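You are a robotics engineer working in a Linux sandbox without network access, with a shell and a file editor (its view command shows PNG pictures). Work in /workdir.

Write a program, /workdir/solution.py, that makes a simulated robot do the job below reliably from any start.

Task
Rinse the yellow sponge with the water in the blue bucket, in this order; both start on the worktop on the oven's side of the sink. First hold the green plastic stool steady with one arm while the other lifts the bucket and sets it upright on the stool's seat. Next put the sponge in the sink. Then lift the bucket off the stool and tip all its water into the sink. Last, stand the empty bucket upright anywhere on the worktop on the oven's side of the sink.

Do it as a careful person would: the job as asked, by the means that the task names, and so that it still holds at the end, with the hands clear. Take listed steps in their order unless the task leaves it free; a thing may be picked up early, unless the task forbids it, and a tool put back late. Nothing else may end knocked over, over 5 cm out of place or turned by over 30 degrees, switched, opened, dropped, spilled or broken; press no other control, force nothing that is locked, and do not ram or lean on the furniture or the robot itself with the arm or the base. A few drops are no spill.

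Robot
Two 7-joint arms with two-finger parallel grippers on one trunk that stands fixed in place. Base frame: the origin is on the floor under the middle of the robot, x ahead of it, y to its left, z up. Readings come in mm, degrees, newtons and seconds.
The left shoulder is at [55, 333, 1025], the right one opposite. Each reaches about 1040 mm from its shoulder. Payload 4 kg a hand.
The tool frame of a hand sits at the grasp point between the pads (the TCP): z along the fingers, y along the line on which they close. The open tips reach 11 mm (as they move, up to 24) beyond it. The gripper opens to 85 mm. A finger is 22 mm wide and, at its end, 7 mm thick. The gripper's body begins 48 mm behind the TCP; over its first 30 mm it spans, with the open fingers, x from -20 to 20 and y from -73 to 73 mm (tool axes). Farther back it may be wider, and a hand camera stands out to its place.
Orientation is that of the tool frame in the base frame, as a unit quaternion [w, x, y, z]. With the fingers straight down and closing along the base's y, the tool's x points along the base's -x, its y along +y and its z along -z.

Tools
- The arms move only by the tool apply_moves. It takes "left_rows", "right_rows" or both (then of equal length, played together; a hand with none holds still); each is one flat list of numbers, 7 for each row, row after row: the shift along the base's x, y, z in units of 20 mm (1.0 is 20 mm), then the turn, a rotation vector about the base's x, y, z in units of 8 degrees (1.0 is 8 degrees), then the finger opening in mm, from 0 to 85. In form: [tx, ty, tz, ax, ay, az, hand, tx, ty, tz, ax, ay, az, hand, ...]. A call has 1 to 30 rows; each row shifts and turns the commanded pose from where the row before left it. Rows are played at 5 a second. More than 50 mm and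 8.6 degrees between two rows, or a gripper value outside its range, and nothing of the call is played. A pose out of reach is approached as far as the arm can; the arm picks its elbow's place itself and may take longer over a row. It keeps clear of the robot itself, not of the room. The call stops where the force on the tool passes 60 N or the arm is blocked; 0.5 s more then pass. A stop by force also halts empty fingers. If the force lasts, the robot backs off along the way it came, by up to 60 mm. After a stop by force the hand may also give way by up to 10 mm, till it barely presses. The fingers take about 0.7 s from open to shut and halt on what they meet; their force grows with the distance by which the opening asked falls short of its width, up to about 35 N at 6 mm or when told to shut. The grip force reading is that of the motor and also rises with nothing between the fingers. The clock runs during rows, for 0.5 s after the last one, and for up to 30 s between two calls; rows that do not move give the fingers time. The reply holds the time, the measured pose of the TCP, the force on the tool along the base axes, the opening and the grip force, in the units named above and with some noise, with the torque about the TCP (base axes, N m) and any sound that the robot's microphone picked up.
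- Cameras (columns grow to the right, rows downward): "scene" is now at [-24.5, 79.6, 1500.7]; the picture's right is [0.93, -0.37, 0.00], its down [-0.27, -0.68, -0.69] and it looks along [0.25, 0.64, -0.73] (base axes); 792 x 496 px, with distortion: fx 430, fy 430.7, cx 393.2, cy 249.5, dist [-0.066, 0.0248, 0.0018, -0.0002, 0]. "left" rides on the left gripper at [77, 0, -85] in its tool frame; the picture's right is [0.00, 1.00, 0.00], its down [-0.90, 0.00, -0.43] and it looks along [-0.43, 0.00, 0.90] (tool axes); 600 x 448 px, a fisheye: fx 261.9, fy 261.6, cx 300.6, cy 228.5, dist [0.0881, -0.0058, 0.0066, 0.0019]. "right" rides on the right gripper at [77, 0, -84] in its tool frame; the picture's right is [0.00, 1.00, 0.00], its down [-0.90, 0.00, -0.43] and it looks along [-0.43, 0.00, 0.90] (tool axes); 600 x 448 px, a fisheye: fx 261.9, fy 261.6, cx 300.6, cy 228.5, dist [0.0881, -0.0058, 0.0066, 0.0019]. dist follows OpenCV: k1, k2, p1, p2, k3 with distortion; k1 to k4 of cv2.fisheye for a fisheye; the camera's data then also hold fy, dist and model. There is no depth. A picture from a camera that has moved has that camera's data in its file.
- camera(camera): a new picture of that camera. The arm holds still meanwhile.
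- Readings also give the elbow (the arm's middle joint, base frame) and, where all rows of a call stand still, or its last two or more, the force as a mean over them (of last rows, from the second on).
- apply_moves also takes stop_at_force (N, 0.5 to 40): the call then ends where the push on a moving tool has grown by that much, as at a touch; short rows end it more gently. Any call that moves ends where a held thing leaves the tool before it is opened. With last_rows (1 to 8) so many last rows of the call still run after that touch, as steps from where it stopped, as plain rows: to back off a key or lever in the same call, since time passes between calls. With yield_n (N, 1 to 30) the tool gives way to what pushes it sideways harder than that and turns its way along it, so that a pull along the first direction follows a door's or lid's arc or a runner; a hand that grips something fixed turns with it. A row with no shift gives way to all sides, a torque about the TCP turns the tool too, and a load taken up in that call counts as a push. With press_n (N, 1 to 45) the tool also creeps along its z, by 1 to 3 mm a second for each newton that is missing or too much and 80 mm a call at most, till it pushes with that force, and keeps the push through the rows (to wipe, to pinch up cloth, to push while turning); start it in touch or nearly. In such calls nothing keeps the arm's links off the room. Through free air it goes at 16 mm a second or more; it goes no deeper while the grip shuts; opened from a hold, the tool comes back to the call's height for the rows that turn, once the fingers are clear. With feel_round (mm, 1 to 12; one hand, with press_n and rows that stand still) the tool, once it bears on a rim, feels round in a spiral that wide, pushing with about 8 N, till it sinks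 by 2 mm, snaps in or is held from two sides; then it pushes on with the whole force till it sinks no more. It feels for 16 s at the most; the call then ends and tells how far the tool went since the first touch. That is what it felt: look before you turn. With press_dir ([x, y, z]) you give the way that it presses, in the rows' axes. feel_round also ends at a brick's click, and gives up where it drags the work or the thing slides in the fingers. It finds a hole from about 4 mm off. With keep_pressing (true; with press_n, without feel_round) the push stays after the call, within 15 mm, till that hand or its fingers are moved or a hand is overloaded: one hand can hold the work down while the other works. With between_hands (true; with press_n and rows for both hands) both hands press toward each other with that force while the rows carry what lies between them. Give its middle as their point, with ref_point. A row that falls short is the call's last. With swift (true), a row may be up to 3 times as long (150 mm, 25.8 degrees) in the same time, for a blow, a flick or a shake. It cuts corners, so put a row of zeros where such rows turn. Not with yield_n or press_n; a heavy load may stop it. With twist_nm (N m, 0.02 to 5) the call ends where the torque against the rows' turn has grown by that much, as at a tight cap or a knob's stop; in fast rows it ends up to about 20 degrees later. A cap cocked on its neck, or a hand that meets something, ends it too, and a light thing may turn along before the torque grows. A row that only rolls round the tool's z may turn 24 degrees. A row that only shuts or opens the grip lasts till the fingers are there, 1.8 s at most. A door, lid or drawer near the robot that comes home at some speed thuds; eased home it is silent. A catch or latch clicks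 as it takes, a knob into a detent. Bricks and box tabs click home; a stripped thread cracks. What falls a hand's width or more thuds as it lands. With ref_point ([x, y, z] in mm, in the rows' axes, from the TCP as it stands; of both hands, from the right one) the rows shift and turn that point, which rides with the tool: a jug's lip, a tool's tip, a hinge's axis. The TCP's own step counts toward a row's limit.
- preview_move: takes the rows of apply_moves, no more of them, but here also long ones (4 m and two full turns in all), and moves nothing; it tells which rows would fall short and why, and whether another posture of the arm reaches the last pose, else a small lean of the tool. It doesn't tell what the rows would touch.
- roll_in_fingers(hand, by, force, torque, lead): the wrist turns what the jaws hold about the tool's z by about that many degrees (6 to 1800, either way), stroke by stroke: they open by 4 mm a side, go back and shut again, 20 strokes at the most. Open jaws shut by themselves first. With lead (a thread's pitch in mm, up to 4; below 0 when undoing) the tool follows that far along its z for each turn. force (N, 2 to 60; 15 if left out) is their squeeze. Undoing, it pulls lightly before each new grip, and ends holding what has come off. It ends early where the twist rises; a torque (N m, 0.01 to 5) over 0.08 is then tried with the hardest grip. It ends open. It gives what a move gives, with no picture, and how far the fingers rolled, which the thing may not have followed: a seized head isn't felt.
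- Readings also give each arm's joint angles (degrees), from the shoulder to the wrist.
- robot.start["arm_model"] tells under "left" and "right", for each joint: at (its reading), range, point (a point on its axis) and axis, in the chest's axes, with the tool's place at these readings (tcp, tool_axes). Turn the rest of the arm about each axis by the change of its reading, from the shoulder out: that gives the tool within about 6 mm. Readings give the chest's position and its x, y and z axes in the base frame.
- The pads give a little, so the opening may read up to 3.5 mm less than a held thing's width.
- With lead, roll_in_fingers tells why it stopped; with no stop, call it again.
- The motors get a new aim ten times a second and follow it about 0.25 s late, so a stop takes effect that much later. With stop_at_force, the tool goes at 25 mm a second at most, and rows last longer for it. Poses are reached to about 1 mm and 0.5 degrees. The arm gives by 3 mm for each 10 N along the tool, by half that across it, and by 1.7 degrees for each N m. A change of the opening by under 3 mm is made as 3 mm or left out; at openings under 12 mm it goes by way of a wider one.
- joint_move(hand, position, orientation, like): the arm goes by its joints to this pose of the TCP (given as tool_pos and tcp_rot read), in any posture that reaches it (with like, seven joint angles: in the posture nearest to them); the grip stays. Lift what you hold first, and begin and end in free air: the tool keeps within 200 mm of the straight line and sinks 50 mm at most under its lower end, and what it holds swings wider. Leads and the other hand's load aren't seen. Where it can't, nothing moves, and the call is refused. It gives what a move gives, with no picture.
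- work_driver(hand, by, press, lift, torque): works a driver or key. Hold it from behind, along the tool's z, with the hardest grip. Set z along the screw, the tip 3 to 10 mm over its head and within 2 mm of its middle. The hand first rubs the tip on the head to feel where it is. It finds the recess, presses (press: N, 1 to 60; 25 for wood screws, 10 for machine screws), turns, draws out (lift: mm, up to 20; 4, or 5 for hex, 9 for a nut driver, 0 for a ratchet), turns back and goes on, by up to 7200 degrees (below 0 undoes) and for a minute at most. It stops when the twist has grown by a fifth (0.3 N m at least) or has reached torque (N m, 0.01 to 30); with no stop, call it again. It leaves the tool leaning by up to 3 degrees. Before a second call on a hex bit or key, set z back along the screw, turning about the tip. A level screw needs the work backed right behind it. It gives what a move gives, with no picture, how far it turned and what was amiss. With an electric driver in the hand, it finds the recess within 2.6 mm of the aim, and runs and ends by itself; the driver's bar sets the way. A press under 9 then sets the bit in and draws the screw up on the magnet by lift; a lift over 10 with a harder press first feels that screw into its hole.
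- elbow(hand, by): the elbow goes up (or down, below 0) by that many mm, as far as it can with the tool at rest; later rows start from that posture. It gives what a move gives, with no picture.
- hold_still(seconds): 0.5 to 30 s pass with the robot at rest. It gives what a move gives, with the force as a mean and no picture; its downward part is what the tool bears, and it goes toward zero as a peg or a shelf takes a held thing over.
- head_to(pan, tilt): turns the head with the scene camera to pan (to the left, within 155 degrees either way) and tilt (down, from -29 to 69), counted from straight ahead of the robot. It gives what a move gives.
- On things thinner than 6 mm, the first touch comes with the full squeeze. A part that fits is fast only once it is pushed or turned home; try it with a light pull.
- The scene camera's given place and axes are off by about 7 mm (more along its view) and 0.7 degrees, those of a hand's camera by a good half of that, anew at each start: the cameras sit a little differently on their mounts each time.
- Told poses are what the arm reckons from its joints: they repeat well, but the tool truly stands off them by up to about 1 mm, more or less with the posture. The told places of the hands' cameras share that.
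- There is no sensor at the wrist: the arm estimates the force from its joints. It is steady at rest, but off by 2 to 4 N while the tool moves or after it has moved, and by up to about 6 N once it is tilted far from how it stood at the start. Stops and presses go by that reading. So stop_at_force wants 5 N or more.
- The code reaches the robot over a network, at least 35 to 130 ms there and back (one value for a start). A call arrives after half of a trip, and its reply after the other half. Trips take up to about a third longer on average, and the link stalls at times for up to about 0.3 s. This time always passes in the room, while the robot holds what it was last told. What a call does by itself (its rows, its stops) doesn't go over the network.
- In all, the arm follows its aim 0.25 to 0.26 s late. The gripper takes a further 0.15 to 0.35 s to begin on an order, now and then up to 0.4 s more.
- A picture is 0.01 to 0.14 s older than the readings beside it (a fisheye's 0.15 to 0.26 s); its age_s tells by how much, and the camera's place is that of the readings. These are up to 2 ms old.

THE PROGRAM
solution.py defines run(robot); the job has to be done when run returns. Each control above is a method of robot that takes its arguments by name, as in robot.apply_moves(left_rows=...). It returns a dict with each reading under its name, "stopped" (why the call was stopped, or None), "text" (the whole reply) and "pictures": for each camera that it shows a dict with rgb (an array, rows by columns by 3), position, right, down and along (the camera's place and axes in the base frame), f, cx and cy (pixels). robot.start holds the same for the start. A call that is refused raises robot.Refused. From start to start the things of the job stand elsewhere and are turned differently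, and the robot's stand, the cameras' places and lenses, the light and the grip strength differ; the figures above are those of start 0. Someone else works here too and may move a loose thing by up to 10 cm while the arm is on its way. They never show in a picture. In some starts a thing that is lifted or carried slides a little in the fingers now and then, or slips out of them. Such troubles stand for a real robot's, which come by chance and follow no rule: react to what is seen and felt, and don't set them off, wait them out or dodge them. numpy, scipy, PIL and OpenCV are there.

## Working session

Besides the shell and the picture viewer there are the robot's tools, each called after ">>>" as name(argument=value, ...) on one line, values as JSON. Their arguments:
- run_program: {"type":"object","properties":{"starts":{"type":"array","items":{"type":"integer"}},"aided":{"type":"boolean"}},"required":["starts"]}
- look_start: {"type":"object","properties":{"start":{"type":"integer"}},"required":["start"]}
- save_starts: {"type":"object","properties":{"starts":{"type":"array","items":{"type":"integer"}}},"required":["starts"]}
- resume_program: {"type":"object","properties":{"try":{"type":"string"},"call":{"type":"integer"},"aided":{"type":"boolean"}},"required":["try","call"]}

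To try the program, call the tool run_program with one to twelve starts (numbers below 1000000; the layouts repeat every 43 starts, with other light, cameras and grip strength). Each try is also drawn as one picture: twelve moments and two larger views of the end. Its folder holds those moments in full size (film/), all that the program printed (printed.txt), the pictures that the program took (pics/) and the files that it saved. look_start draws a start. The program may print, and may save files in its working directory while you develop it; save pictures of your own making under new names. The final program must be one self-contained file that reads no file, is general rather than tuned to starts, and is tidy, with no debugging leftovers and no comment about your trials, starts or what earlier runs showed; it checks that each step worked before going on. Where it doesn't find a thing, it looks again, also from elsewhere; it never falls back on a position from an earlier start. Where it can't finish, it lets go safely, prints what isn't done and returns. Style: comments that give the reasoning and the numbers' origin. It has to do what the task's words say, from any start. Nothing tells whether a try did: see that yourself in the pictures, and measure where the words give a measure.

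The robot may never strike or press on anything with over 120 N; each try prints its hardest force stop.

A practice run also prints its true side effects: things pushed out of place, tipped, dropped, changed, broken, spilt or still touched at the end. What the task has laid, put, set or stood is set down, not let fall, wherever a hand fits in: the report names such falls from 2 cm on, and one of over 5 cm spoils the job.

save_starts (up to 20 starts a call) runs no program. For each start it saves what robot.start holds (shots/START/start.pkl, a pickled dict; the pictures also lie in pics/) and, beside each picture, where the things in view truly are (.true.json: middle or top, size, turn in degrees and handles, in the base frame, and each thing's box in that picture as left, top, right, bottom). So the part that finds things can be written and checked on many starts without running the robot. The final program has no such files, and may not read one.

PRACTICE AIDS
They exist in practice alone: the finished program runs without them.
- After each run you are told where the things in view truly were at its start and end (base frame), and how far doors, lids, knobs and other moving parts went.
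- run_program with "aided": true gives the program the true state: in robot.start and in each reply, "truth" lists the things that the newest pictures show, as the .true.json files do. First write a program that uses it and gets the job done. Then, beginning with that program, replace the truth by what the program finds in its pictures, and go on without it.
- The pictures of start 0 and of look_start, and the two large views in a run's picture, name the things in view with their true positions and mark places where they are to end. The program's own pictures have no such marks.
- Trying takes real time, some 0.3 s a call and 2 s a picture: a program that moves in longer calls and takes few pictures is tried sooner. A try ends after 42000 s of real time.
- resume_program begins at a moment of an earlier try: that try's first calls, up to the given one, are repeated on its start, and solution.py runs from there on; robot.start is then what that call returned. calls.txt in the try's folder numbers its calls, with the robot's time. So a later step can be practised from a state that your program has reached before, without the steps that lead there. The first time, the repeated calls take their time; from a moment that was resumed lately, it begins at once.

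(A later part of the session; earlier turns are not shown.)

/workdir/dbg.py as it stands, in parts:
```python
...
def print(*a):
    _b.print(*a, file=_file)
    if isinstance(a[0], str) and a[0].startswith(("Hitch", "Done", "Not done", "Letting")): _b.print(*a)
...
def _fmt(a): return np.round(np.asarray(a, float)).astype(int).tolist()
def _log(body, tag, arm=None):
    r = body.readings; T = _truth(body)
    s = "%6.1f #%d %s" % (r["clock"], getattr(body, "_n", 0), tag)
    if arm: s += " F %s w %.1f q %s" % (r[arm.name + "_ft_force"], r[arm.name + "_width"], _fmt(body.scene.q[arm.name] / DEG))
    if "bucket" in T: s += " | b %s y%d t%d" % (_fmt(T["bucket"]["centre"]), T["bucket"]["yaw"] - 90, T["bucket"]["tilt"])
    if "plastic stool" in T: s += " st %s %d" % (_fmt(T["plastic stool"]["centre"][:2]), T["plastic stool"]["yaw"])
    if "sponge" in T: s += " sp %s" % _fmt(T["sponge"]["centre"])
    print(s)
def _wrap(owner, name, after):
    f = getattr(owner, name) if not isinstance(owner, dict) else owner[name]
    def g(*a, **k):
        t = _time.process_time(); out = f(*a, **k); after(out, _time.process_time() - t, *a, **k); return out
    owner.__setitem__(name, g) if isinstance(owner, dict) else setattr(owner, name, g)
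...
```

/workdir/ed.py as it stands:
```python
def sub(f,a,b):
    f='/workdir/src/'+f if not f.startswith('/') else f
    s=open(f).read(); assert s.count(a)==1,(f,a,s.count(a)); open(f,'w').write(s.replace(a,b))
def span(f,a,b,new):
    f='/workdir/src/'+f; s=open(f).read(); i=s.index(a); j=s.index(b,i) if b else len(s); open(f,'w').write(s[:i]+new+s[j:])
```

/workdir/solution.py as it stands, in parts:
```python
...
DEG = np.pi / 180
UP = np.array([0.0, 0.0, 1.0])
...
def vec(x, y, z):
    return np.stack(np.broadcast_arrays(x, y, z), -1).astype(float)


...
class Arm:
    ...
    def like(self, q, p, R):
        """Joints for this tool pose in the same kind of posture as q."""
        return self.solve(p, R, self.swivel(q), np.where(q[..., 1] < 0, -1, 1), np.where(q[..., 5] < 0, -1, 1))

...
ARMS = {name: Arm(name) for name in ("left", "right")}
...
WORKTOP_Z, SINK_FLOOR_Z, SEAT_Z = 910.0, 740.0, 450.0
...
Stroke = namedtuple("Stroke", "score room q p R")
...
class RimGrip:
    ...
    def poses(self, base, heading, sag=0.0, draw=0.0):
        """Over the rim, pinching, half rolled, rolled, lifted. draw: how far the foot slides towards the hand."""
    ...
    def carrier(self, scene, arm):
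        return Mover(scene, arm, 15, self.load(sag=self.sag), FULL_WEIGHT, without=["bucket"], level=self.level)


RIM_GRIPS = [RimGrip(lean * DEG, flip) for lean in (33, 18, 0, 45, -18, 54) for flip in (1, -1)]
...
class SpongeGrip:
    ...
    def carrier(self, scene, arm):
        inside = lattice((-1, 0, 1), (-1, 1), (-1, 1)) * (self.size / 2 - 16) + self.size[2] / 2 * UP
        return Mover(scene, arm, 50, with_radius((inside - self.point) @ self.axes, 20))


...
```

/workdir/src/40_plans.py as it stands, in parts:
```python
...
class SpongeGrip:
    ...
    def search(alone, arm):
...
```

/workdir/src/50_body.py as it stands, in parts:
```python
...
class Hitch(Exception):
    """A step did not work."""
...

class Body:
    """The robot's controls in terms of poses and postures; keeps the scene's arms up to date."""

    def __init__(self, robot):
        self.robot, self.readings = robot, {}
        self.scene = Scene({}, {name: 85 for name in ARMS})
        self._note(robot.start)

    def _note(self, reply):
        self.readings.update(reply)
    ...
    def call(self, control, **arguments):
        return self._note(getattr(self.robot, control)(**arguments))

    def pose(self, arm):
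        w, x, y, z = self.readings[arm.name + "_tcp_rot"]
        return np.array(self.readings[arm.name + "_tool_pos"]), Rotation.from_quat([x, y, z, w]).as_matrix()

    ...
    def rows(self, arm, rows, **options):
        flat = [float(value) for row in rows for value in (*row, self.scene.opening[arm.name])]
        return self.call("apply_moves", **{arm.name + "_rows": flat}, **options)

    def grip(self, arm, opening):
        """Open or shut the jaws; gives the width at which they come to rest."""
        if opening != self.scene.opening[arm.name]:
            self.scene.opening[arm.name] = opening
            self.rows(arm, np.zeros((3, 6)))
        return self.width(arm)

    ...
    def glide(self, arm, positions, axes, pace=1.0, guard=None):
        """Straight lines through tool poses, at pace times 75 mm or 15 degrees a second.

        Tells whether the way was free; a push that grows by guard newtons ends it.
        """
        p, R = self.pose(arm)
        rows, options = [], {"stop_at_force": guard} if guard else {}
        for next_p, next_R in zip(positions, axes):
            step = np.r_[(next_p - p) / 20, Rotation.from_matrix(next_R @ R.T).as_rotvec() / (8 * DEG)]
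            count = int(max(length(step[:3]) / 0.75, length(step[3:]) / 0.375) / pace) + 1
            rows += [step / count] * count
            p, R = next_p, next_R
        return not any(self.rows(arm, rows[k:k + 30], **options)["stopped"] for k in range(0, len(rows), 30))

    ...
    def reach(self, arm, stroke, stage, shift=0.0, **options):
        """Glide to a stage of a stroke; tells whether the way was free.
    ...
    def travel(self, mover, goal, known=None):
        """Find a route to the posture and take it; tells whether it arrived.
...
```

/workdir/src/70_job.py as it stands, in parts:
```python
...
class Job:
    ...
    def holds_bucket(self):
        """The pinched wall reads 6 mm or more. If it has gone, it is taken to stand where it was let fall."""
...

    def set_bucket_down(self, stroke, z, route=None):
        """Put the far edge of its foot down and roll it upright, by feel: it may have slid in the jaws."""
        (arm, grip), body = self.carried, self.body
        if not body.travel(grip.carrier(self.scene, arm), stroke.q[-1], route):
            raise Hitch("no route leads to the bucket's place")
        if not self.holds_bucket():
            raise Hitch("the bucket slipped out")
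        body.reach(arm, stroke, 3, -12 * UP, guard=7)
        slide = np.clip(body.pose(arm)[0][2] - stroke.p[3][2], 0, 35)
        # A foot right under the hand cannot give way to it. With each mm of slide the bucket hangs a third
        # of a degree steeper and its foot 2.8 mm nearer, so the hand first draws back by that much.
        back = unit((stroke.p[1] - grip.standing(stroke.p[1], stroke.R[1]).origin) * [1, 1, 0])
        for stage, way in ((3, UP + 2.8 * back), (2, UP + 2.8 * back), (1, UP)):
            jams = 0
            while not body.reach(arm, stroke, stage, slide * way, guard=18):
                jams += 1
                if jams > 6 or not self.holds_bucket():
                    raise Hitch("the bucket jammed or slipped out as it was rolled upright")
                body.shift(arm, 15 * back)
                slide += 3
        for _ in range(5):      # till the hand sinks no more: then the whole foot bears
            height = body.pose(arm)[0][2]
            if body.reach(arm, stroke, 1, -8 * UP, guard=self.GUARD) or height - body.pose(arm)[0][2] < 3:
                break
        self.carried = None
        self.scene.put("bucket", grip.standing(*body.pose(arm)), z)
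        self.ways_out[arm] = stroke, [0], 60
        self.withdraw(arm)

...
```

```bash
cd /workdir && python3 - <<'E'
import glob,re
for f in sorted(glob.glob('runs/0[23]*/log.txt')):
    L=open(f).read().split('\n')
    for i,l in enumerate(L):
        m=re.search(r'reach 3 7 TOUCH off \[.*?, .*?, (-?\d+)\]',l)
        if m and int(m.group(1))>=12 and 'reach 4' not in L[i+1] and '143' not in f:
            print(f)
            for k in range(i,min(i+30,len(L))):
                if 'reach 0' in L[k]: break
                if 'weight' in L[k]: continue
                print('   ',re.sub(r' q \[.*?\]','',L[k])[:110])
E
```

```text
runs/020_start42/log.txt
     366.9 #151  reach 3 7 TOUCH off [0, 0, 18] F [-1.7, 0.0, -2.2] w 8.0 | b [709, 461, 1078] y-68 t43 st [490, -
     371.7 #152  reach 2 18 free off [0, 0, 36] F [-1.4, -0.6, -2.7] w 8.0 | b [674, 502, 1076] y-69 t28 st [490, 
     377.0 #153  reach 1 18 free off [0, 0, 20] F [1.1, 1.5, 4.7] w 9.2 | b [659, 510, 1047] y-69 t3 st [490, -61]
     378.8 #154  reach 1 14 TOUCH off [1, 0, 14] F [-1.4, -0.3, 1.3] w 9.2 | b [654, 505, 1043] y-70 t0 st [490, -
     380.2 #155  reach 1 14 TOUCH off [1, 0, 15] F [-2.0, 0.3, 1.4] w 9.2 | b [653, 505, 1043] y-70 t0 st [490, -6
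runs/021_start44/log.txt
     397.2 #166  reach 3 7 TOUCH off [0, 0, 13] F [-1.3, 0.6, -2.2] w 7.6 | b [477, 562, 1078] y-27 t37 st [14, 60
     401.7 #167  reach 2 18 free off [1, 1, 25] F [0.3, -0.9, -3.0] w 7.6 | b [450, 613, 1073] y-24 t23 st [14, 60
     406.7 #168  reach 1 18 free off [0, -2, 15] F [-1.7, -0.2, 4.4] w 8.0 | b [438, 637, 1045] y-22 t1 st [14, 60
     408.1 #169  reach 1 14 TOUCH off [0, 0, 12] F [-1.1, 0.0, 1.8] w 8.0 | b [441, 639, 1042] y-22 t0 st [14, 600
     409.4 #170  reach 1 14 TOUCH off [0, -1, 12] F [-1.7, 0.0, 0.8] w 8.0 | b [441, 639, 1043] y-21 t0 st [14, 60
runs/021_start47/log.txt
     449.1 #173  reach 3 7 TOUCH off [-1, 0, 17] F [0.2, 0.7, -3.9] w 9.6 | b [709, -261, 1078] y-22 t40 st [187, 
     453.8 #174  reach 2 18 free off [0, 0, 33] F [0.5, -0.7, -3.6] w 9.6 | b [687, -208, 1074] y-17 t26 st [187, 
     459.0 #175  reach 1 18 free off [0, 1, 19] F [0.6, -0.4, -0.2] w 10.4 | b [681, -187, 1044] y-12 t1 st [187, 
     460.6 #176  reach 1 14 TOUCH off [0, 1, 16] F [-0.2, 0.2, -0.9] w 10.8 | b [681, -189, 1043] y-12 t0 st [187,
     462.1 #177  reach 1 14 TOUCH off [1, 0, 16] F [0.5, -0.9, -1.6] w 10.8 | b [682, -190, 1043] y-12 t0 st [187,
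runs/021_start74/log.txt
     159.3 #75  reach 3 7 TOUCH off [0, 0, 27] F [0.1, 1.4, -6.0] w 7.6 | b [41, 671, 616] y0 t44 st [-4, 624] -12
     163.8 #76  reach 2 18 free off [0, 0, 53] F [0.3, -0.5, -10.3] w 8.4 | b [-11, 638, 617] y-4 t33 st [-4, 624]
     165.2 #77  reach 1 18 TOUCH off [63, 39, 111] F [1.6, 0.3, -5.8] w 8.0 | b [-15, 636, 616] y-5 t31 st [-4, 62
     166.6 #78  reach 1 18 TOUCH off [54, 36, 109] F [-1.6, -1.4, -3.6] w 8.4 | b [-21, 635, 616] y-6 t29 st [-4, 
     168.0 #79  reach 1 18 TOUCH off [44, 32, 106] F [0.2, -0.7, -5.8] w 8.0 | b [-26, 633, 615] y-7 t28 st [-4, 6
     169.4 #80  reach 1 18 TOUCH off [34, 28, 104] F [-0.1, -1.1, -5.2] w 8.0 | b [-31, 632, 614] y-7 t26 st [-4, 
     170.8 #81  reach 1 18 TOUCH off [25, 23, 100] F [0.1, -1.7, -5.6] w 8.0 | b [-36, 629, 613] y-7 t24 st [-4, 6
     172.2 #82  reach 1 18 TOUCH off [16, 19, 97] F [0.4, -0.4, -6.0] w 8.0 | b [-41, 628, 612] y-7 t23 st [-4, 62
     174.4 #83  reach 1 18 free off [0, 0, 63] F [-0.9, 1.2, -2.3] w 8.0 | b [-27, 628, 598] y-8 t10 st [-4, 624] 
     177.0 #84  reach 1 14 TOUCH off [0, 1, 26] F [0.2, 1.2, -3.8] w 8.4 | b [-7, 640, 583] y-9 t0 st [-4, 624] -1
     178.1 #85  reach 1 14 TOUCH off [0, 0, 26] F [0.0, 0.6, -4.0] w 8.4 | b [-8, 639, 583] y-9 t0 st [-4, 624] -1
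runs/021_start74/log.txt
     451.5 #200  reach 3 7 TOUCH off [0, -1, 23] F [0.5, 0.0, -2.9] w 8.0 | b [476, 698, 1078] y-244 t41 st [-4, 6
     456.0 #201  reach 2 18 free off [0, 0, 45] F [-0.2, 1.3, -4.6] w 8.0 | b [519, 670, 1081] y-249 t27 st [-4, 6
     461.2 #202  reach 1 18 free off [-1, -1, 23] F [-0.6, 1.0, -0.1] w 8.8 | b [530, 655, 1044] y-254 t1 st [-4, 
     462.8 #203  reach 1 14 TOUCH off [-1, 0, 20] F [-0.4, 0.6, -0.9] w 8.8 | b [529, 655, 1043] y-254 t0 st [-4, 
runs/023_start43/log.txt
      78.7 #34  reach 3 7 TOUCH off [1, -1, 21] F [-2.6, -2.0, -3.2] w 7.6 | b [611, 204, 617] y30 t41 st [559, 16
      83.3 #35  reach 2 18 free off [-1, 0, 40] F [-0.5, 0.8, -11.2] w 8.4 | b [570, 166, 615] y27 t27 st [559, 16
      88.5 #36  reach 1 18 free off [0, 1, 24] F [-2.1, 0.3, -5.4] w 8.4 | b [558, 158, 584] y25 t1 st [559, 162] 
      89.8 #37  reach 1 14 TOUCH off [-1, -1, 20] F [-2.8, -0.4, -2.2] w 8.4 | b [559, 157, 583] y25 t0 st [559, 1
      91.1 #38  reach 1 14 TOUCH off [1, 0, 20] F [-2.1, -0.8, -3.0] w 8.4 | b [560, 158, 583] y25 t0 st [559, 162
runs/023_start53/log.txt
     378.8 #148  reach 3 7 TOUCH off [-1, 1, 42] F [-0.9, 2.6, -6.7] w 5.2 | b [582, 460, 1077] y-130 t45 st [473,
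          #149 apply_moves STOPPED stopped in row 8 (left hand): the held thing left the tool; the commanded pose 
     383.9 #149  reach 2 18 TOUCH off [0, 1, 72] F [-0.4, 1.7, 0.0] w 0.0 | b [585, 591, 1048] y-163 t3 st [473, -
     385.6 #150  reach 2 18 free off [1, -1, 81] F [-1.8, 1.2, 1.1] w 0.0 | b [515, 657, 1051] y-119 t5 st [473, -
     391.8 #151  reach 1 18 free off [0, 0, 41] F [-3.3, 2.5, 2.8] w 0.0 | b [515, 658, 1051] y-119 t5 st [473, -9
     394.5 #152  reach 1 14 free off [-1, 0, -9] F [-2.1, 1.9, 1.4] w 0.0 | b [515, 658, 1051] y-119 t5 st [473, -
runs/023_start54/log.txt
     324.7 #142  reach 3 7 TOUCH off [0, -1, 30] F [-1.6, 0.4, 0.0] w 9.2 | b [389, 866, 1078] y77 t38 st [505, 17
     329.8 #143  reach 2 18 free off [0, 0, 59] F [-1.2, 1.2, -3.0] w 9.2 | b [423, 814, 1091] y73 t24 st [505, 17
     335.8 #144  reach 1 18 free off [-1, 0, 31] F [-1.6, 0.5, 0.7] w 9.2 | b [442, 792, 1043] y68 t0 st [505, 172
     337.3 #145  reach 1 14 TOUCH off [0, 1, 30] F [-1.4, -1.0, 0.0] w 9.2 | b [443, 793, 1043] y68 t0 st [505, 17
runs/023_start65/log.txt
      92.3 #32  reach 3 7 TOUCH off [0, 0, 13] F [0.7, 1.7, -10.6] w 8.7 | b [391, 220, 618] y-102 t38 st [435, 28
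      97.1 #33  reach 2 18 free off [-1, 0, 26] F [-0.7, 2.2, -7.1] w 8.7 | b [419, 271, 613] y-99 t24 st [435, 28
     102.2 #34  reach 1 18 free off [0, -1, 14] F [-1.6, -1.1, -6.3] w 9.6 | b [429, 295, 584] y-96 t1 st [435, 28
     103.5 #35  reach 1 14 TOUCH off [3, 0, 12] F [-0.9, -0.5, -6.5] w 9.6 | b [431, 297, 583] y-96 t0 st [435, 28
runs/023_start91/log.txt
     429.4 #166  reach 3 7 TOUCH off [-1, 0, 13] F [-0.3, -0.3, -1.0] w 7.6 | b [501, 609, 1078] y-82 t38 st [-21,
     434.0 #167  reach 2 18 free off [0, 1, 26] F [0.3, 0.7, -1.9] w 7.6 | b [463, 652, 1073] y-85 t24 st [-21, 62
     439.0 #168  reach 1 18 free off [0, 0, 15] F [0.9, 0.7, 6.0] w 8.7 | b [443, 671, 1046] y-84 t2 st [-21, 620]
     440.6 #169  reach 1 14 TOUCH off [0, 0, 11] F [-0.1, 0.5, 2.3] w 8.7 | b [441, 668, 1043] y-85 t0 st [-21, 62
     442.1 #170  reach 1 14 TOUCH off [-1, 0, 11] F [0.7, -0.1, 1.4] w 8.7 | b [440, 668, 1043] y-85 t0 st [-21, 6
runs/024_start57/log.txt
     239.5 #102  reach 3 7 TOUCH off [0, 0, 20] F [-1.7, -0.1, -2.7] w 8.0 | b [205, 655, 1076] y-229 t46 st [482,
     244.5 #103  reach 2 18 free off [0, 0, 40] F [-2.6, 1.7, 0.7] w 8.0 | b [264, 656, 1076] y-234 t30 st [482, 1
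     250.1 #104  reach 1 18 free off [0, 0, 20] F [-1.4, 0.0, 0.8] w 8.8 | b [280, 650, 1043] y-237 t0 st [482, 10
     251.3 #105  reach 1 14 TOUCH off [0, 0, 20] F [-2.6, 1.1, 3.1] w 8.8 | b [280, 651, 1042] y-237 t0 st [482, 1
runs/025_start123/log.txt
     120.4 #41  reach 3 7 TOUCH off [0, 1, 19] F [1.3, 0.9, -14.3] w 7.9 | b [-85, 648, 618] y-163 t40 st [33, 608
     124.9 #42  reach 2 18 free off [0, -1, 39] F [-1.0, -0.1, -10.4] w 9.1 | b [-23, 648, 615] y-160 t28 st [33, 
     126.4 #43  reach 1 18 TOUCH off [-72, -1, 96] F [1.6, 0.6, -8.7] w 9.1 | b [-15, 650, 615] y-160 t27 st [33, 
     129.2 #45  reach 1 18 TOUCH off [-56, 0, 93] F [1.9, 0.3, -7.8] w 9.1 | b [-5, 653, 613] y-160 t25 st [33, 60
     134.3 #47  reach 1 18 free off [0, 0, 32] F [-0.2, -0.8, -1.7] w 8.4 | b [-2, 655, 589] y-157 t4 st [33, 608]
     136.0 #48  reach 1 14 TOUCH off [0, 0, 20] F [-0.7, -1.8, -3.2] w 9.1 | b [-9, 653, 584] y-156 t1 st [33, 608
     137.3 #49  reach 1 14 TOUCH off [3, 2, 20] F [0.0, -2.2, -2.5] w 8.9 | b [-6, 656, 584] y-156 t1 st [33, 608]
runs/025_start59/log.txt
     118.2 #35  reach 3 7 TOUCH off [0, 0, 16] F [-2.2, -0.3, -11.1] w 9.5 | b [496, -207, 618] y48 t40 st [413, -
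     122.7 #36  reach 2 18 free off [1, 0, 32] F [0.7, 0.9, -11.9] w 10.4 | b [440, -209, 614] y52 t26 st [413, -2
     125.2 #37  reach 1 18 TOUCH off [52, 2, 74] F [0.6, -2.1, -8.6] w 9.5 | b [429, -212, 608] y53 t18 st [412, -
     129.9 #39  reach 1 18 free off [0, 0, 24] F [-1.0, -1.6, -4.2] w 10.4 | b [414, -207, 587] y53 t2 st [412, -2
     131.3 #40  reach 1 14 TOUCH off [1, 1, 16] F [-1.6, -2.1, -6.5] w 10.9 | b [419, -205, 583] y53 t0 st [412, -
     132.6 #41  reach 1 14 TOUCH off [0, -1, 16] F [-0.5, 0.0, -5.5] w 10.9 | b [417, -205, 583] y54 t1 st [412, -
runs/025_start71/log.txt
      91.3 #31  reach 3 7 TOUCH off [-1, 0, 22] F [0.8, 0.1, -5.6] w 7.9 | b [757, 109, 1076] y72 t47 st [316, -35
      96.4 #32  reach 2 18 free off [1, 0, 41] F [2.9, 0.8, -6.2] w 7.9 | b [739, 60, 1076] y70 t29 st [316, -356]
     102.0 #33  reach 1 18 free off [-1, -2, 22] F [2.4, 0.4, -1.4] w 8.6 | b [719, 46, 1043] y68 t0 st [316, -356
     103.6 #34  reach 1 14 TOUCH off [0, -2, 21] F [1.1, -0.7, -2.8] w 8.6 | b [719, 47, 1043] y69 t0 st [316, -35
runs/028_start57/log.txt
     117.8 #57  reach 3 7 TOUCH off [0, 0, 31] F [-2.7, 0.4, -8.4] w 8.5 | b [361, 568, 1078] y1 t41 st [482, 108]
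     121.7 #58  reach 2 18 free off [0, 1, 62] F [-2.3, -1.1, -13.1] w 9.5 | b [312, 617, 1078] y-2 t38 st [482, 1
     122.9 #59  reach 1 18 TOUCH off [41, -51, 113] F [-1.2, 2.1, -8.2] w 9.5 | b [310, 620, 1078] y-1 t37 st [482
     125.4 #61  reach 1 18 TOUCH off [38, -46, 113] F [-1.6, 0.6, -10.7] w 9.5 | b [308, 622, 1078] y-1 t36 st [48
     127.9 #63  reach 1 18 TOUCH off [33, -40, 112] F [-2.5, 0.0, -10.8] w 9.5 | b [306, 625, 1078] y-1 t35 st [48
     130.4 #65  reach 1 18 TOUCH off [28, -35, 111] F [-2.7, -1.0, -10.0] w 9.5 | b [303, 629, 1078] y0 t34 st [48
     132.8 #67  reach 1 18 TOUCH off [23, -29, 111] F [-0.8, 0.3, -9.8] w 9.5 | b [301, 632, 1078] y1 t34 st [482,
     135.3 #69  reach 1 18 TOUCH off [19, -26, 111] F [-2.3, 0.3, -8.7] w 9.5 | b [298, 635, 1078] y1 t33 st [482,
     137.8 #71  reach 1 18 TOUCH off [14, -20, 111] F [-0.3, 1.3, -8.2] w 9.5 | b [295, 638, 1077] y2 t32 st [482,
    IN hitch the bucket jammed or slipped out as it was rolled upright
    IN ==== lean 18 depth 30 tilt 30
     147.7 #75  reach 1 14 TOUCH off [-3, 4, 47] F [-1.5, -0.4, 1.5] w 60.5 | b [261, 680, 1042] y3 t0 st [482, 10
     149.6 #76  grip 0 F [-0.5, -0.8, -0.1] w 0.0 | b [261, 680, 1042] y3 t0 st [482, 108] 128 sp [323, 1027, 926]
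    IN pinch      slide  18.9 sag  18.7 side  -1.6 | tilt 0 w 0.0 g 18.1 F [-0.4, -0.7, -0.1] T [0.13, -0.05, -0.0
     152.2 #78  reach 2  free off [0, 0, 0] F [-1.5, 1.4, 2.1] w 0.0 | b [261, 680, 1042] y3 t0 st [482, 108] 128 
     153.9 #79  reach 3  free off [0, 0, 1] F [-1.2, 2.4, 1.7] w 0.0 | b [261, 680, 1042] y3 t0 st [482, 108] 128 
    IN rolled     slide  33.1 sag  25.1 side  -1.0 | tilt 0 w 0.0 g 18.3 F [-0.2, 2.5, 1.3] T [-0.4, -0.1, -0.26]
     156.3 #81  reach 4  free off [0, 0, 5] F [-0.9, 0.6, 1.2] w 0.0 | b [261, 680, 1042] y3 t0 st [482, 108] 128 
    IN lifted     slide 124.9 sag  23.8 side  -2.0 | tilt 0 w 0.0 g 17.9 F [-0.4, 0.8, 1.0] T [-0.07, -0.09, -0.22
    IN still      slide 124.9 sag  23.8 side  -2.0 | tilt 0 w 0.0 g 18.7 F [-0.5, 0.7, 1.0] T [-0.07, -0.09, -0.22
       carry route 2 stops, rooms min [166, 58, 55] ends [184, 63, 73] [166, 58, 55] 0s
    IN hitch the bucket slipped out
    IN ==== lean 33 depth 14 tilt 40
runs/028_start57/log.txt
     218.1 #114  reach 3 7 TOUCH off [0, -1, 15] F [-1.4, -0.2, -9.1] w 8.5 | b [323, 620, 1076] y-1 t45 st [482, 
     220.9 #115  reach 2 18 TOUCH off [43, -56, 40] F [-3.6, -0.7, -2.2] w 8.5 | b [310, 637, 1077] y3 t38 st [482
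     225.5 #117  reach 2 18 free off [1, 0, 42] F [-1.8, -0.1, -12.5] w 8.0 | b [265, 690, 1078] y1 t38 st [482, 1
     227.0 #118  reach 1 18 TOUCH off [54, -70, 104] F [-1.5, -0.7, -9.9] w 8.0 | b [262, 695, 1077] y2 t36 st [48
     229.6 #120  reach 1 18 TOUCH off [48, -62, 103] F [-0.1, 1.3, -8.5] w 8.0 | b [259, 698, 1077] y3 t34 st [482
     232.2 #122  reach 1 18 TOUCH off [41, -54, 101] F [-1.1, 0.8, -9.1] w 8.0 | b [256, 702, 1077] y3 t33 st [482
     234.8 #124  reach 1 18 TOUCH off [35, -46, 99] F [0.0, -0.3, -9.5] w 8.0 | b [253, 706, 1076] y4 t31 st [482,
     237.4 #126  reach 1 18 TOUCH off [28, -38, 97] F [-2.3, -1.2, -9.9] w 8.0 | b [249, 710, 1076] y5 t29 st [482
     239.9 #128  reach 1 18 TOUCH off [21, -29, 95] F [-2.0, 1.5, -9.4] w 8.0 | b [245, 714, 1075] y5 t28 st [482,
     243.7 #130  reach 1 18 free off [4, -4, 62] F [-1.9, 2.3, -2.0] w 8.0 | b [255, 705, 1062] y7 t13 st [482, 10
     245.1 #131  reach 1 14 TOUCH off [8, -5, 52] F [0.0, -3.4, -7.8] w 8.5 | b [263, 698, 1058] y7 t10 st [482, 1
     247.0 #132  reach 1 14 TOUCH off [18, -8, 46] F [-3.3, 1.3, -2.5] w 8.5 | b [275, 691, 1056] y6 t8 st [482, 1
     249.6 #133  reach 1 14 TOUCH off [33, -9, 34] F [-1.0, -0.3, -5.5] w 8.5 | b [293, 681, 1050] y6 t5 st [482, 
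     251.5 #134  reach 1 14 TOUCH off [34, -10, 21] F [-1.9, 0.6, -2.7] w 8.5 | b [298, 674, 1045] y6 t1 st [482, 
     253.9 #135  reach 1 14 TOUCH off [48, -13, 16] F [-0.5, 0.3, -4.9] w 8.8 | b [312, 667, 1043] y5 t0 st [482, 
runs/030_start57/log.txt
      56.0 #27  reach 3 7 TOUCH off [0, 0, 16] F [-1.7, 0.2, -8.7] w 9.5 | b [377, 560, 1078] y-7 t38 st [482, 108
      59.8 #28  reach 2 18 free off [1, 0, 31] F [-1.1, -0.1, -9.2] w 10.0 | b [346, 589, 1074] y-3 t25 st [482, 1
      64.2 #29  reach 1 18 free off [0, -1, 18] F [-1.9, 1.0, -0.3] w 10.5 | b [335, 601, 1048] y2 t3 st [482, 108
      65.9 #30  reach 1 14 TOUCH off [0, 0, 4] F [-1.6, 0.6, -4.3] w 10.8 | b [343, 600, 1043] y3 t0 st [482, 108]
      67.0 #31  reach 1 14 TOUCH off [0, 0, 5] F [-0.9, 0.4, -2.9] w 11.2 | b [343, 601, 1043] y3 t0 st [482, 108]
runs/030_start57/log.txt
      99.4 #50  reach 3 7 TOUCH off [1, -1, 38] F [-2.2, 1.8, -8.0] w 7.5 | b [333, 615, 1076] y-5 t46 st [482, 10
     102.8 #51  reach 2 18 free off [-1, 0, 70] F [-1.2, 1.3, -8.6] w 8.5 | b [297, 625, 1078] y-2 t38 st [482, 10
     104.0 #52  reach 1 18 TOUCH off [45, -14, 121] F [-2.4, 1.5, -6.8] w 8.8 | b [294, 626, 1078] y-2 t37 st [482
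     106.4 #54  reach 1 18 TOUCH off [41, -12, 120] F [-1.2, 1.4, -8.2] w 8.8 | b [291, 627, 1078] y-2 t37 st [482
     108.8 #56  reach 1 18 TOUCH off [37, -12, 120] F [-0.9, 0.3, -8.6] w 8.8 | b [289, 627, 1078] y-1 t37 st [482
     111.1 #58  reach 1 18 TOUCH off [33, -11, 120] F [-1.5, 0.2, -6.3] w 8.8 | b [287, 628, 1078] y-1 t36 st [482
     113.5 #60  reach 1 18 TOUCH off [28, -9, 119] F [-2.5, -0.4, -5.7] w 8.8 | b [284, 630, 1078] y-1 t35 st [482
     115.9 #62  reach 1 18 TOUCH off [24, -7, 119] F [-2.0, 0.2, -8.1] w 9.2 | b [281, 631, 1078] y0 t35 st [482, 
    IN hitch the bucket jammed or slipped out as it was rolled upright
    IN ==== lean 33 depth 25 tilt 30
     130.9 #68  reach 1 14 free off [2, -1, 1] F [1.0, -1.8, 2.6] w 60.8 | b [232, 701, 1042] y-25 t0 st [482, 108
     132.8 #69  grip 0 F [-2.0, -0.8, 1.1] w 0.0 | b [231, 701, 1042] y-25 t0 st [482, 108] 128 sp [323, 1027, 926
    IN pinch      slide -72.2 sag  22.2 side -12.6 | tilt 0 w 0.0 g 18.9 F [-2.1, -1.0, 1.2] T [0.18, -0.1, -0.12]
     135.7 #71  reach 2  free off [0, 0, 0] F [-0.5, -0.1, 0.2] w 0.0 | b [231, 701, 1042] y-25 t0 st [482, 108] 1
     137.4 #72  reach 3  free off [0, -1, 0] F [-2.6, -0.1, 2.7] w 0.0 | b [231, 701, 1042] y-25 t0 st [482, 108] 
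    IN rolled     slide  66.0 sag  46.4 side -15.0 | tilt 0 w 0.0 g 18.5 F [-2.3, 0.3, 1.3] T [-0.22, -0.22, -0.4]
     139.8 #74  reach 4  free off [0, 0, 5] F [-1.2, 2.5, 1.0] w 0.0 | b [231, 701, 1042] y-25 t0 st [482, 108] 12
    IN lifted     slide 148.4 sag  40.4 side -12.4 | tilt 0 w 0.0 g 18.9 F [-1.2, 2.3, 0.9] T [-0.36, -0.1, -0.48]
    IN roll       slide 148.3 sag  40.8 side -12.1 | tilt 0 w 0.0 g 18.9 F [-3.3, 0.9, 1.4] T [-0.1, -0.32, -0.34]
       carry route 2 stops, rooms min [141, 58, 72] ends [141, 62, 72] [146, 58, 75] 0s
    IN hitch the bucket slipped out
    IN ==== lean 18 depth 25 tilt 30
     162.3 #84  reach 1 14 free off [0, 0, 0] F [-1.3, 0.3, 1.4] w 59.5 | b [231, 701, 1042] y-25 t0 st [482, 108]
     164.3 #85  grip 0 F [-0.5, -2.5, 0.5] w 10.5 | b [231, 701, 1042] y-25 t0 st [482, 108] 128 sp [323, 1027, 92
runs/030_start57/log.txt
     199.0 #102  reach 3 7 TOUCH off [0, 0, 22] F [-1.6, 0.4, -9.3] w 9.5 | b [268, 672, 1078] y-27 t39 st [482, 1
     202.8 #103  reach 2 18 free off [-1, 0, 44] F [-1.5, -0.8, -9.9] w 11.5 | b [227, 701, 1076] y-26 t30 st [482
     207.6 #104  reach 1 18 TOUCH off [4, -4, 34] F [-1.9, -0.5, -6.2] w 10.0 | b [225, 701, 1052] y-26 t6 st [482
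     209.6 #106  reach 1 18 free off [1, 1, 32] F [1.1, 2.9, 3.8] w 10.0 | b [224, 704, 1052] y-24 t5 st [482, 108
     210.8 #107  reach 1 14 TOUCH off [-1, 2, 32] F [-0.5, 0.3, -1.9] w 10.0 | b [221, 704, 1052] y-25 t6 st [482,
          #108 apply_moves STOPPED None ["left hand out of reach, approached as far as the arm can: row 1 (row 1: 
runs/030_start57/log.txt
     378.7 #192  reach 3 7 TOUCH off [-1, -1, 15] F [-2.4, 1.7, -9.3] w 9.5 | b [223, 659, 1078] y-44 t38 st [482,
     382.6 #193  reach 2 18 free off [1, 1, 28] F [-1.1, -1.8, -10.2] w 10.5 | b [197, 692, 1073] y-43 t24 st [482
     387.0 #194  reach 1 18 free off [3, -2, 21] F [2.1, -2.3, 7.1] w 11.2 | b [185, 701, 1053] y-40 t6 st [482, 1
     388.3 #195  reach 1 14 TOUCH off [3, 1, 21] F [1.2, -0.3, 4.3] w 10.5 | b [182, 703, 1054] y-41 t7 st [482, 1
runs/030_start57/log.txt
     434.1 #220  reach 3 7 TOUCH off [-1, 0, 18] F [-0.3, 4.0, -10.1] w 10.5 | b [208, 673, 1078] y-50 t42 st [482
     437.9 #221  reach 2 18 free off [1, 1, 39] F [3.0, 1.4, -1.0] w 10.0 | b [191, 704, 1079] y-48 t27 st [482, 1
     442.7 #222  reach 1 18 TOUCH off [2, -3, 28] F [1.5, -0.5, 2.0] w 11.2 | b [179, 700, 1056] y-43 t5 st [482, 
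     444.6 #224  reach 1 18 free off [1, -2, 26] F [0.8, -3.0, 10.0] w 11.2 | b [178, 701, 1056] y-43 t4 st [482, 
     445.8 #225  reach 1 14 TOUCH off [1, -1, 28] F [3.0, -0.7, 2.3] w 11.2 | b [176, 702, 1057] y-43 t5 st [482, 
          #226 apply_moves STOPPED None ["left hand out of reach, approached as far as the arm can: row 1 (row 1: 
runs/030_start57/log.txt
     556.7 #284  reach 3 7 TOUCH off [-1, 0, 29] F [-1.7, 0.5, -9.4] w 8.0 | b [191, 662, 1087] y-51 t34 st [482, 
     560.1 #285  reach 2 18 free off [-1, 0, 58] F [0.3, -0.1, -11.1] w 12.5 | b [172, 712, 1089] y-50 t29 st [482
     564.5 #286  reach 1 18 free off [1, 0, 28] F [-0.2, 1.3, -2.6] w 8.0 | b [173, 702, 1060] y-48 t3 st [482, 10
     565.9 #287  reach 1 14 TOUCH off [1, 1, 22] F [0.0, 1.5, -3.4] w 8.0 | b [172, 700, 1057] y-48 t4 st [482, 10
     567.2 #288  reach 1 14 TOUCH off [1, 1, 22] F [0.4, 3.6, -1.0] w 8.0 | b [171, 699, 1057] y-48 t5 st [482, 10
          #289 apply_moves STOPPED None ["left hand out of reach, approached as far as the arm can: row 1 (row 1: 
runs/031_start154/log.txt
      84.7 #34  reach 3 7 TOUCH off [1, 0, 13] F [-0.5, -0.4, -8.0] w 8.1
      86.7 #35  reach 3 18 free off [16, 32, 17] F [0.8, -1.4, -1.5] w 8.1
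      91.4 #36  reach 2 18 free off [18, 36, 15] F [3.5, 3.1, 5.9] w 8.5
      95.0 #37  reach 1 18 free off [-3, -6, 16] F [-1.8, -2.7, 8.7] w 8.5
      96.1 #38  reach 1 14 TOUCH off [-3, -5, 17] F [-0.4, 0.2, -4.5] w 8.5
runs/031_start155/log.txt
     320.1 #135  reach 3 7 TOUCH off [1, 0, 17] F [-0.6, -0.7, -5.2] w 9.2
     322.6 #136  reach 3 18 free off [38, 29, 18] F [-1.5, -1.3, -2.0] w 9.7
     326.4 #137  reach 2 18 TOUCH off [16, 9, 37] F [-0.5, -0.6, -0.1] w 9.7
     330.2 #140  reach 2 18 free off [47, 35, 22] F [1.3, -0.5, 3.5] w 10.0
     333.4 #141  reach 1 18 free off [0, -1, 20] F [1.1, 1.3, -0.4] w 10.0
     334.8 #142  reach 1 14 TOUCH off [-1, 0, 14] F [1.7, 0.2, 0.2] w 10.5
     336.0 #143  reach 1 14 TOUCH off [0, 0, 14] F [1.6, 0.3, 0.4] w 10.5
runs/031_start163/log.txt
      93.7 #36  reach 3 7 TOUCH off [-1, 0, 24] F [-1.2, 0.3, -6.9] w 7.9
      97.7 #37  reach 3 18 free off [-39, -55, 24] F [-0.1, 0.4, -7.4] w 7.9
     100.8 #38  reach 2 18 TOUCH off [-10, -17, 50] F [-1.1, -0.1, -5.2] w 7.9
     105.3 #41  reach 2 18 TOUCH off [-41, -60, 43] F [-2.0, -0.3, -4.8] w 7.9
     108.8 #44  reach 2 18 TOUCH off [-51, -75, 44] F [-0.9, -0.1, -7.0] w 7.9
     112.5 #47  reach 2 18 TOUCH off [-55, -83, 46] F [0.3, 0.5, -6.5] w 7.9
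     116.2 #50  reach 2 18 TOUCH off [-61, -88, 48] F [-2.4, 0.3, -5.4] w 8.8
     119.5 #53  reach 2 18 free off [-65, -92, 46] F [-4.1, -2.3, 2.0] w 8.8
     121.0 #54  reach 1 18 TOUCH off [-16, -25, 105] F [-1.9, -0.5, -7.9] w 8.8
     126.9 #57  reach 1 18 free off [-1, 0, 44] F [-2.0, -1.0, -2.0] w 7.9
     129.0 #58  reach 1 14 TOUCH off [0, 1, 23] F [-2.1, -1.1, -3.1] w 8.4
     130.3 #59  reach 1 14 TOUCH off [-1, -1, 23] F [-2.8, -1.4, -3.8] w 8.4
runs/031_start165/log.txt
     373.6 #150  reach 3 7 TOUCH off [0, 0, 13] F [-2.3, -0.6, -4.3] w 7.5
     375.6 #151  reach 3 18 free off [22, -27, 12] F [-2.5, -1.5, -2.3] w 8.2
     380.3 #152  reach 2 18 free off [22, -28, 14] F [-3.0, -2.0, -3.2] w 8.2
     384.0 #153  reach 1 18 free off [0, 0, 13] F [-0.8, -1.9, -0.1] w 8.2
     385.2 #154  reach 1 14 TOUCH off [0, 0, 11] F [-2.2, -1.9, -1.2] w 8.2
runs/031_start169/log.txt
     287.0 #109  reach 3 7 TOUCH off [0, -1, 48] F [-2.3, 1.6, -8.6] w 5.2
     291.6 #110  reach 3 18 free off [98, 0, 36] F [-0.2, 0.0, 1.3] w 3.9
     297.1 #111  reach 2 18 free off [99, 0, 35] F [-3.2, 1.6, -5.1] w 3.9
     300.4 #112  reach 1 18 TOUCH off [4, 0, 48] F [-0.7, 2.6, 0.4] w 3.9
     304.1 #115  reach 1 18 free off [7, -1, 48] F [6.8, 2.3, 10.6] w 3.9
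     305.4 #116  reach 1 14 TOUCH off [7, -1, 47] F [0.4, 2.3, -4.0] w 4.4
```

```bash
cd /workdir && cat x6.py; cat xbase.py; sed -n 85,96p runs/031_start143/calls.txt | cut -c1-250; ls runs/031_start143
```

```text
def inhand(b, arm, g, tag):
    b.call("hold_still", seconds=0.5)
    p, R = b.pose(arm); c = (np.array(_T["bucket"]["centre"]) - p) @ R @ g.axes.T; c0 = np.array([0, 0, 132.5]) - g.point
    r = b.readings
    print("IN %-10s slide %5.1f sag %5.1f side %5.1f | tilt %d w %.1f g %.1f F %s T %s" % (tag, (length(c) - length(c0)) * length(c0) / -c0[2], (np.arctan2(c[0], -c[2]) - np.arctan2(c0[0], -c0[2])) / DEG, c[1], _T["bucket"]["tilt"], b.width(arm), r["left_grasp_force"], r["left_ft_force"], r["left_torque"]))
    return (length(c) - length(c0)) * length(c0) / -c0[2]

def run(robot):
    global CARRY_TILT
    j = Job(robot); b = j.body; sc = j.scene
    j.eyes.survey(); j.eyes.measure("bucket")
    arm = ARMS["left"]
    for lean, depth, tilt in VARIANTS:
        CARRY_TILT = tilt * DEG
        b.call("hold_still", seconds=0.5)
        if _T["bucket"]["tilt"] > 50: return
        t = _T["bucket"]; sc.bucket = Place(*t["centre"][:2], (t["yaw"] - 90) * DEG)
        S = []
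        for flip in (1, -1):
            g = RimGrip(lean * DEG, flip); g.point = vec(131 - 0.12 * (depth - 30), 0, 265 - depth); g.sag = max(36 - tilt, 0) * DEG
            S += [(s, g) for f in (1, -1) for s in bucket_lifts(sc, arm, g, f) if s.score > 20]
        if not S: print("IN none", lean, depth, tilt); continue
        s, g = min(S, key=lambda sg: 0.01 * sweep(sg[0].q[0], sc.q["left"]) - sg[0].score); b.grip(arm, 60)
        if not b.travel_empty(arm, s.q[0]): continue
        print("IN ==== lean %d depth %d tilt %d" % (lean, depth, tilt))
        b.reach(arm, s, 1, guard=14); b.grip(arm, 0); inhand(b, arm, g, "pinch")
        b.reach(arm, s, 2); b.reach(arm, s, 3); inhand(b, arm, g, "rolled")
        b.reach(arm, s, 4, 5 * UP); inhand(b, arm, g, "lifted")
        p, R = b.pose(arm); q = sc.q["left"].copy(); B = R @ g.axes.T; side = B[:, 1]; fwd = np.cross(side, UP)
        def sway(axis):
            b.glide(arm, [p] * 3, [Rotation.from_rotvec(axis * a * DEG).as_matrix() @ R for a in (8, -8, 0)])
        def swing(d):
            b.swing(arm, arm.like(q, p + d, R)); b.swing(arm, q)
        for tag, act in (("roll", lambda: sway(fwd)),
                         ("swing", lambda: swing(vec(60, 60, 10))), ("up", lambda: swing(vec(0, 0, 80)))):
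            act()
            if inhand(b, arm, g, tag) > 22: break
        if _T["bucket"]["tilt"] > 60: return
        j.carried = arm, g
        try: j.set_bucket_down(s, WORKTOP_Z, [q, s.q[-1]])
        except Hitch as h: print("IN hitch", h); b.grip(arm, 60); b.call("hold_still", seconds=2)
VARIANTS = [(33, 25, 30), (18, 25, 30), (33, 25, 30), (18, 25, 30), (33, 25, 34), (18, 25, 34), (33, 25, 30), (45, 24, 30), (18, 25, 30), (33, 25, 26)]

def xsetup(robot, K, stool, bucket, bz=SEAT_Z):
    body = Body(robot); body.call("hold_still", seconds=0.5)
    sc = body.scene; sc.kitchen, sc.stool, sc.bucket, sc.bucket_z = K, stool, bucket, bz
    for a in ARMS.values(): sc.opening[a.name] = 85 if body.width(a) > 80 else body.width(a)
    return body, sc
def sponge_now(body, cam=None):
    if cam: body.call("camera", camera=cam)
    t = _T["sponge"]; c = np.array(t["corners"]); e = max([c[1] - c[0], c[2] - c[1]], key=lambda v: v[:2] @ v[:2])
    return Place(*t["centre"][:2], np.arctan2(e[1], e[0]))
def slog(body, arm, tag):
    body.call("hold_still", seconds=0.5); r = body.readings; t = _T["sponge"]
    print(tag, "tcp", _fmt(body.pose(arm)[0]), "F", r[arm.name + "_ft_force"], "w", r[arm.name + "_width"], "g", r[arm.name + "_grasp_force"], "sp", t["centre"], "yaw %d" % (wrap(sponge_now(body).yaw, np.pi) / DEG), "top", t["top_z"], _fmt(t["corners"]))
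def goto(body, arm, p, R, **kw):
    m = Mover(body.scene, arm, body.scene.opening[arm.name], near={"counter": 22, "kitchen": 10})
    S = find_strokes(lambda x: (np.broadcast_to(p, (len(x), 1, 3)), np.broadcast_to(R, (len(x), 1, 3, 3)), 0.0), 0, [m])
    S = sorted(S, key=lambda s: 0.01 * sweep(s.q[0], body.scene.q[arm.name]) - s.score)
    print("goto room", S[0].room); assert body.travel(m, S[0].q[0])
def stool_now():
    t = _T["plastic stool"]; return Place(*t["centre"][:2], t["yaw"] * DEG)
def tlog(body, arm, tag):
    body.call("hold_still", seconds=0.5); r = body.readings; t = _T["plastic stool"]
    print(tag, "tcp", _fmt(body.pose(arm)[0]), "F", r[arm.name + "_ft_force"], "T", r[arm.name + "_torque"], "w", r[arm.name + "_width"], "st", _fmt(t["centre"]), t["yaw"], t["tilt"])
85 201.2 s apply_moves
86 202.2 s apply_moves
87 205.1 s joint_move
88 207.9 s joint_move
89 211.4 s joint_move
90 216.3 s joint_move
91 218.1 s joint_move
92 219.3 s hold_still
93 221.0 s apply_moves
94 224.6 s apply_moves
95 226.6 s apply_moves
96 227.7 s hold_still
calls.txt
film
film.png
log.txt
pics
printed.txt
solution.py
```

```bash
cd /workdir && mkdir -p v/src_ctx9 && cp src/*.py v/src_ctx9/ && python3 - <<'E'
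from ed import *
span('70_job.py','    def set_bucket_down(self','        for _ in range(5):      # till the hand sinks','''    def roll_pressed(self, stroke):
        """A bucket that has slid hangs steeper, with its foot right under the hand, where it would jam.

        So the foot is kept pressed on its place while the hand draws back. When the hand has sunk
        by 25 mm, the line to the foot leans by over 20 degrees, and from there the foot gives way.
        """
        arm, body = self.carried[0], self.body
        height = body.pose(arm)[0][2]
        whole_way = row_for((stroke.p[1] - stroke.p[3]) * [1, 1, 0], stroke.R[1] @ stroke.R[3].T)
        for _ in range(5):
            reply = body.rows(arm, [whole_way / 60] * 12, press_n=12, press_dir=[0, 0, -1])
            if reply["stopped"] or height - body.pose(arm)[0][2] > 25:
                return

    def set_bucket_down(self, stroke, z, route=None):
        """Put the far edge of its foot down and roll it upright, by feel: it may have slid in the jaws."""
        (arm, grip), body = self.carried, self.body
        if not body.travel(grip.carrier(self.scene, arm), stroke.q[-1], route):
            raise Hitch("no route leads to the bucket's place")
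        if not self.holds_bucket():
            raise Hitch("the bucket slipped out")
        body.reach(arm, stroke, 3, -12 * UP, guard=7)
        slide = np.clip(body.pose(arm)[0][2] - stroke.p[3][2], 0, 35)
        if slide > 12 or not body.reach(arm, stroke, 2, 2 * slide * UP, guard=18):
            self.roll_pressed(stroke)
        jams = 0
        while not body.reach(arm, stroke, 1, (slide + 3 * jams) * UP, guard=18):
            jams += 1
            if jams > 8 or not self.holds_bucket():
                raise Hitch("the bucket jammed or slipped out as it was rolled upright")
''')
sub('50_body.py','''            step = np.r_[(next_p - p) / 20, Rotation.from_matrix(next_R @ R.T).as_rotvec() / (8 * DEG)]
''','''            step = row_for(next_p - p, next_R @ R.T)
''')
sub('50_body.py','''class Body:
''','''def row_for(shift, turn):
    """A shift and a rotation matrix in the units of apply_moves."""
    return np.r_[shift / 20, Rotation.from_matrix(turn).as_rotvec() / (8 * DEG)]


class Body:
''')
E
sed -n 130,180p src/70_job.py; cat ed.py
cat > x9.py <<'E'

_wrap(Body, "rows", lambda o, t, b, arm, rows, **k: "press_n" in k and _log(b, " press z %s stopped %s" % (_fmt(b.pose(arm)[0]), o["stopped"]), arm))
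def run(robot):
    j = Job(robot); b = j.body; sc = j.scene
    b.call("hold_still", seconds=0.5)
    arm, g = ARMS[ARM], RIM_GRIPS[GRIP]
    sc.opening = {"left": 0, "right": 0}
    b.call("camera", camera=ARM)
    p, R = b.pose(arm)
    B = R @ g.axes.T; heading = np.arctan2(B[1, 1], B[0, 1]) - np.pi / 2
    P, Rs = g.poses(vec(0, 0, 0), np.array([heading]), g.sag)
    P, Rs = P[0], Rs[0]; base = p - P[4]; print("base", base); base[2] = Z
    P = P + base
    s = Stroke(40, 40, np.array([arm.like(sc.q[ARM], P[k], Rs[k]) for k in range(5)]), P, Rs)
    j.carried = arm, g
    b.travel = lambda *a: True
    g.carrier = lambda *a: None
    _log(b, "start", arm)
    j.set_bucket_down(s, Z)
ARM, GRIP, Z = "left", 1, SEAT_Z
E
cat src/*.py dbg.py x9.py > solution.py; python3 -c "import solution"
```

```text
        del self.ways_out[arm]
        self.carried = arm, chain.grip
        free = all(body.reach(arm, stroke, stage) for stage in (2, 3, 4))
        if not (self.holds_bucket() and free):
            raise Hitch("the bucket did not come up")
        if self.regrips < 2:
            # Sagging in a firm grip, the foot hangs 15 mm lower than it left the ground. If it touches
            # well above that, the wall is sliding out of the jaws, and it is safer to take it anew.
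            firm = body.reach(arm, stroke, 3, 25 * UP, guard=7)
            body.reach(arm, stroke, 4)
            if not firm:
                self.regrips += 1
                raise Hitch("the bucket slides in the jaws")

    def roll_pressed(self, stroke):
        """A bucket that has slid hangs steeper, with its foot right under the hand, where it would jam.

        So the foot is kept pressed on its place while the hand draws back. When the hand has sunk
        by 25 mm, the line to the foot leans by over 20 degrees, and from there the foot gives way.
        """
        arm, body = self.carried[0], self.body
        height = body.pose(arm)[0][2]
        whole_way = row_for((stroke.p[1] - stroke.p[3]) * [1, 1, 0], stroke.R[1] @ stroke.R[3].T)
        for _ in range(5):
            reply = body.rows(arm, [whole_way / 60] * 12, press_n=12, press_dir=[0, 0, -1])
            if reply["stopped"] or height - body.pose(arm)[0][2] > 25:
                return

    def set_bucket_down(self, stroke, z, route=None):
        """Put the far edge of its foot down and roll it upright, by feel: it may have slid in the jaws."""
        (arm, grip), body = self.carried, self.body
        if not body.travel(grip.carrier(self.scene, arm), stroke.q[-1], route):
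            raise Hitch("no route leads to the bucket's place")
        if not self.holds_bucket():
            raise Hitch("the bucket slipped out")
        body.reach(arm, stroke, 3, -12 * UP, guard=7)
        slide = np.clip(body.pose(arm)[0][2] - stroke.p[3][2], 0, 35)
        if slide > 12 or not body.reach(arm, stroke, 2, 2 * slide * UP, guard=18):
            self.roll_pressed(stroke)
        jams = 0
        while not body.reach(arm, stroke, 1, (slide + 3 * jams) * UP, guard=18):
            jams += 1
            if jams > 8 or not self.holds_bucket():
                raise Hitch("the bucket jammed or slipped out as it was rolled upright")
        for _ in range(5):      # till the hand sinks no more: then the whole foot bears
            height = body.pose(arm)[0][2]
            if body.reach(arm, stroke, 1, -8 * UP, guard=self.GUARD) or height - body.pose(arm)[0][2] < 3:
                break
        self.carried = None
        self.scene.put("bucket", grip.standing(*body.pose(arm)), z)
        self.ways_out[arm] = stroke, [0], 60
def sub(f,a,b):
    f='/workdir/src/'+f if not f.startswith('/') else f
    s=open(f).read(); assert s.count(a)==1,(f,a,s.count(a)); open(f,'w').write(s.replace(a,b))
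def span(f,a,b,new):
    f='/workdir/src/'+f; s=open(f).read(); i=s.index(a); j=s.index(b,i) if b else len(s); open(f,'w').write(s[:i]+new+s[j:])
```

>>> resume_program(try="031_start143", call=92, aided=true)

```text
start 143: the program ran to its end; ended at 244 s after 14 calls; force stops 0; side effects: stool is still touched; picture: runs/032_start143/film.png
truly, at the start (base frame, mm): plastic stool middle [482.0, 108.0, 225.0], turned 128.0 degrees; bucket middle [342.0, 600.0, 1042.0], turned 94.0 degrees; green stool seat top [482.0, 108.0, 450.0], turned 128.0 degrees; sponge middle [323.0, 1027.0, 926.0]; sink bowl inside top [772.0, 793.0, 740.0], turned 0.0 degrees; sink bowl middle [772.0, 794.0, 752.0], turned 0.0 degrees; bucket handle middle [475.0, 608.0, 1148.0], turned to 93.0 degrees (shut 93.0, open -93.0); kitchen scale tare button middle [85.0, 574.0, 929.0], slid to -0.0 (shut 0.0, open 2.0)
truly, at the end (base frame, mm): plastic stool middle [476.0, 116.0, 225.0], turned 130.0 degrees; bucket middle [472.0, 115.0, 582.0], turned -132.0 degrees; green stool seat top [476.0, 116.0, 450.0], turned 130.0 degrees; sponge middle [323.0, 1027.0, 926.0]; sink bowl inside top [772.0, 793.0, 740.0], turned 0.0 degrees; sink bowl middle [772.0, 794.0, 752.0], turned 0.0 degrees; left baking unit worktop top [144.0, 788.0, 910.0], turned 0.0 degrees; bucket handle middle [374.0, 204.0, 688.0], turned to 93.0 degrees (shut 93.0, open -93.0)
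truly, parts that move: bucket handle turns from 93 (shut) to -93 (open) degrees: 93 at the start, 93 to 93 on the way, 93 at the end; kitchen scale tare button slides from 0 (shut) to 2 (open) mm: -0 at the start, -0 to -0 on the way, -0 at the end; tap spout turns from 0 (shut) to 60 (open) degrees: 0 at the start, 0 to 0 on the way, 0 at the end; left baking unit sink cupboard door turns from 0 (shut) to 94 (open) degrees: 0 at the start, 0 to 0 on the way, 0 at the end; top baking unit drawer slides from 0 (shut) to 475 (open) mm: 0 at the start, 0 to 0 on the way, 0 at the end
```

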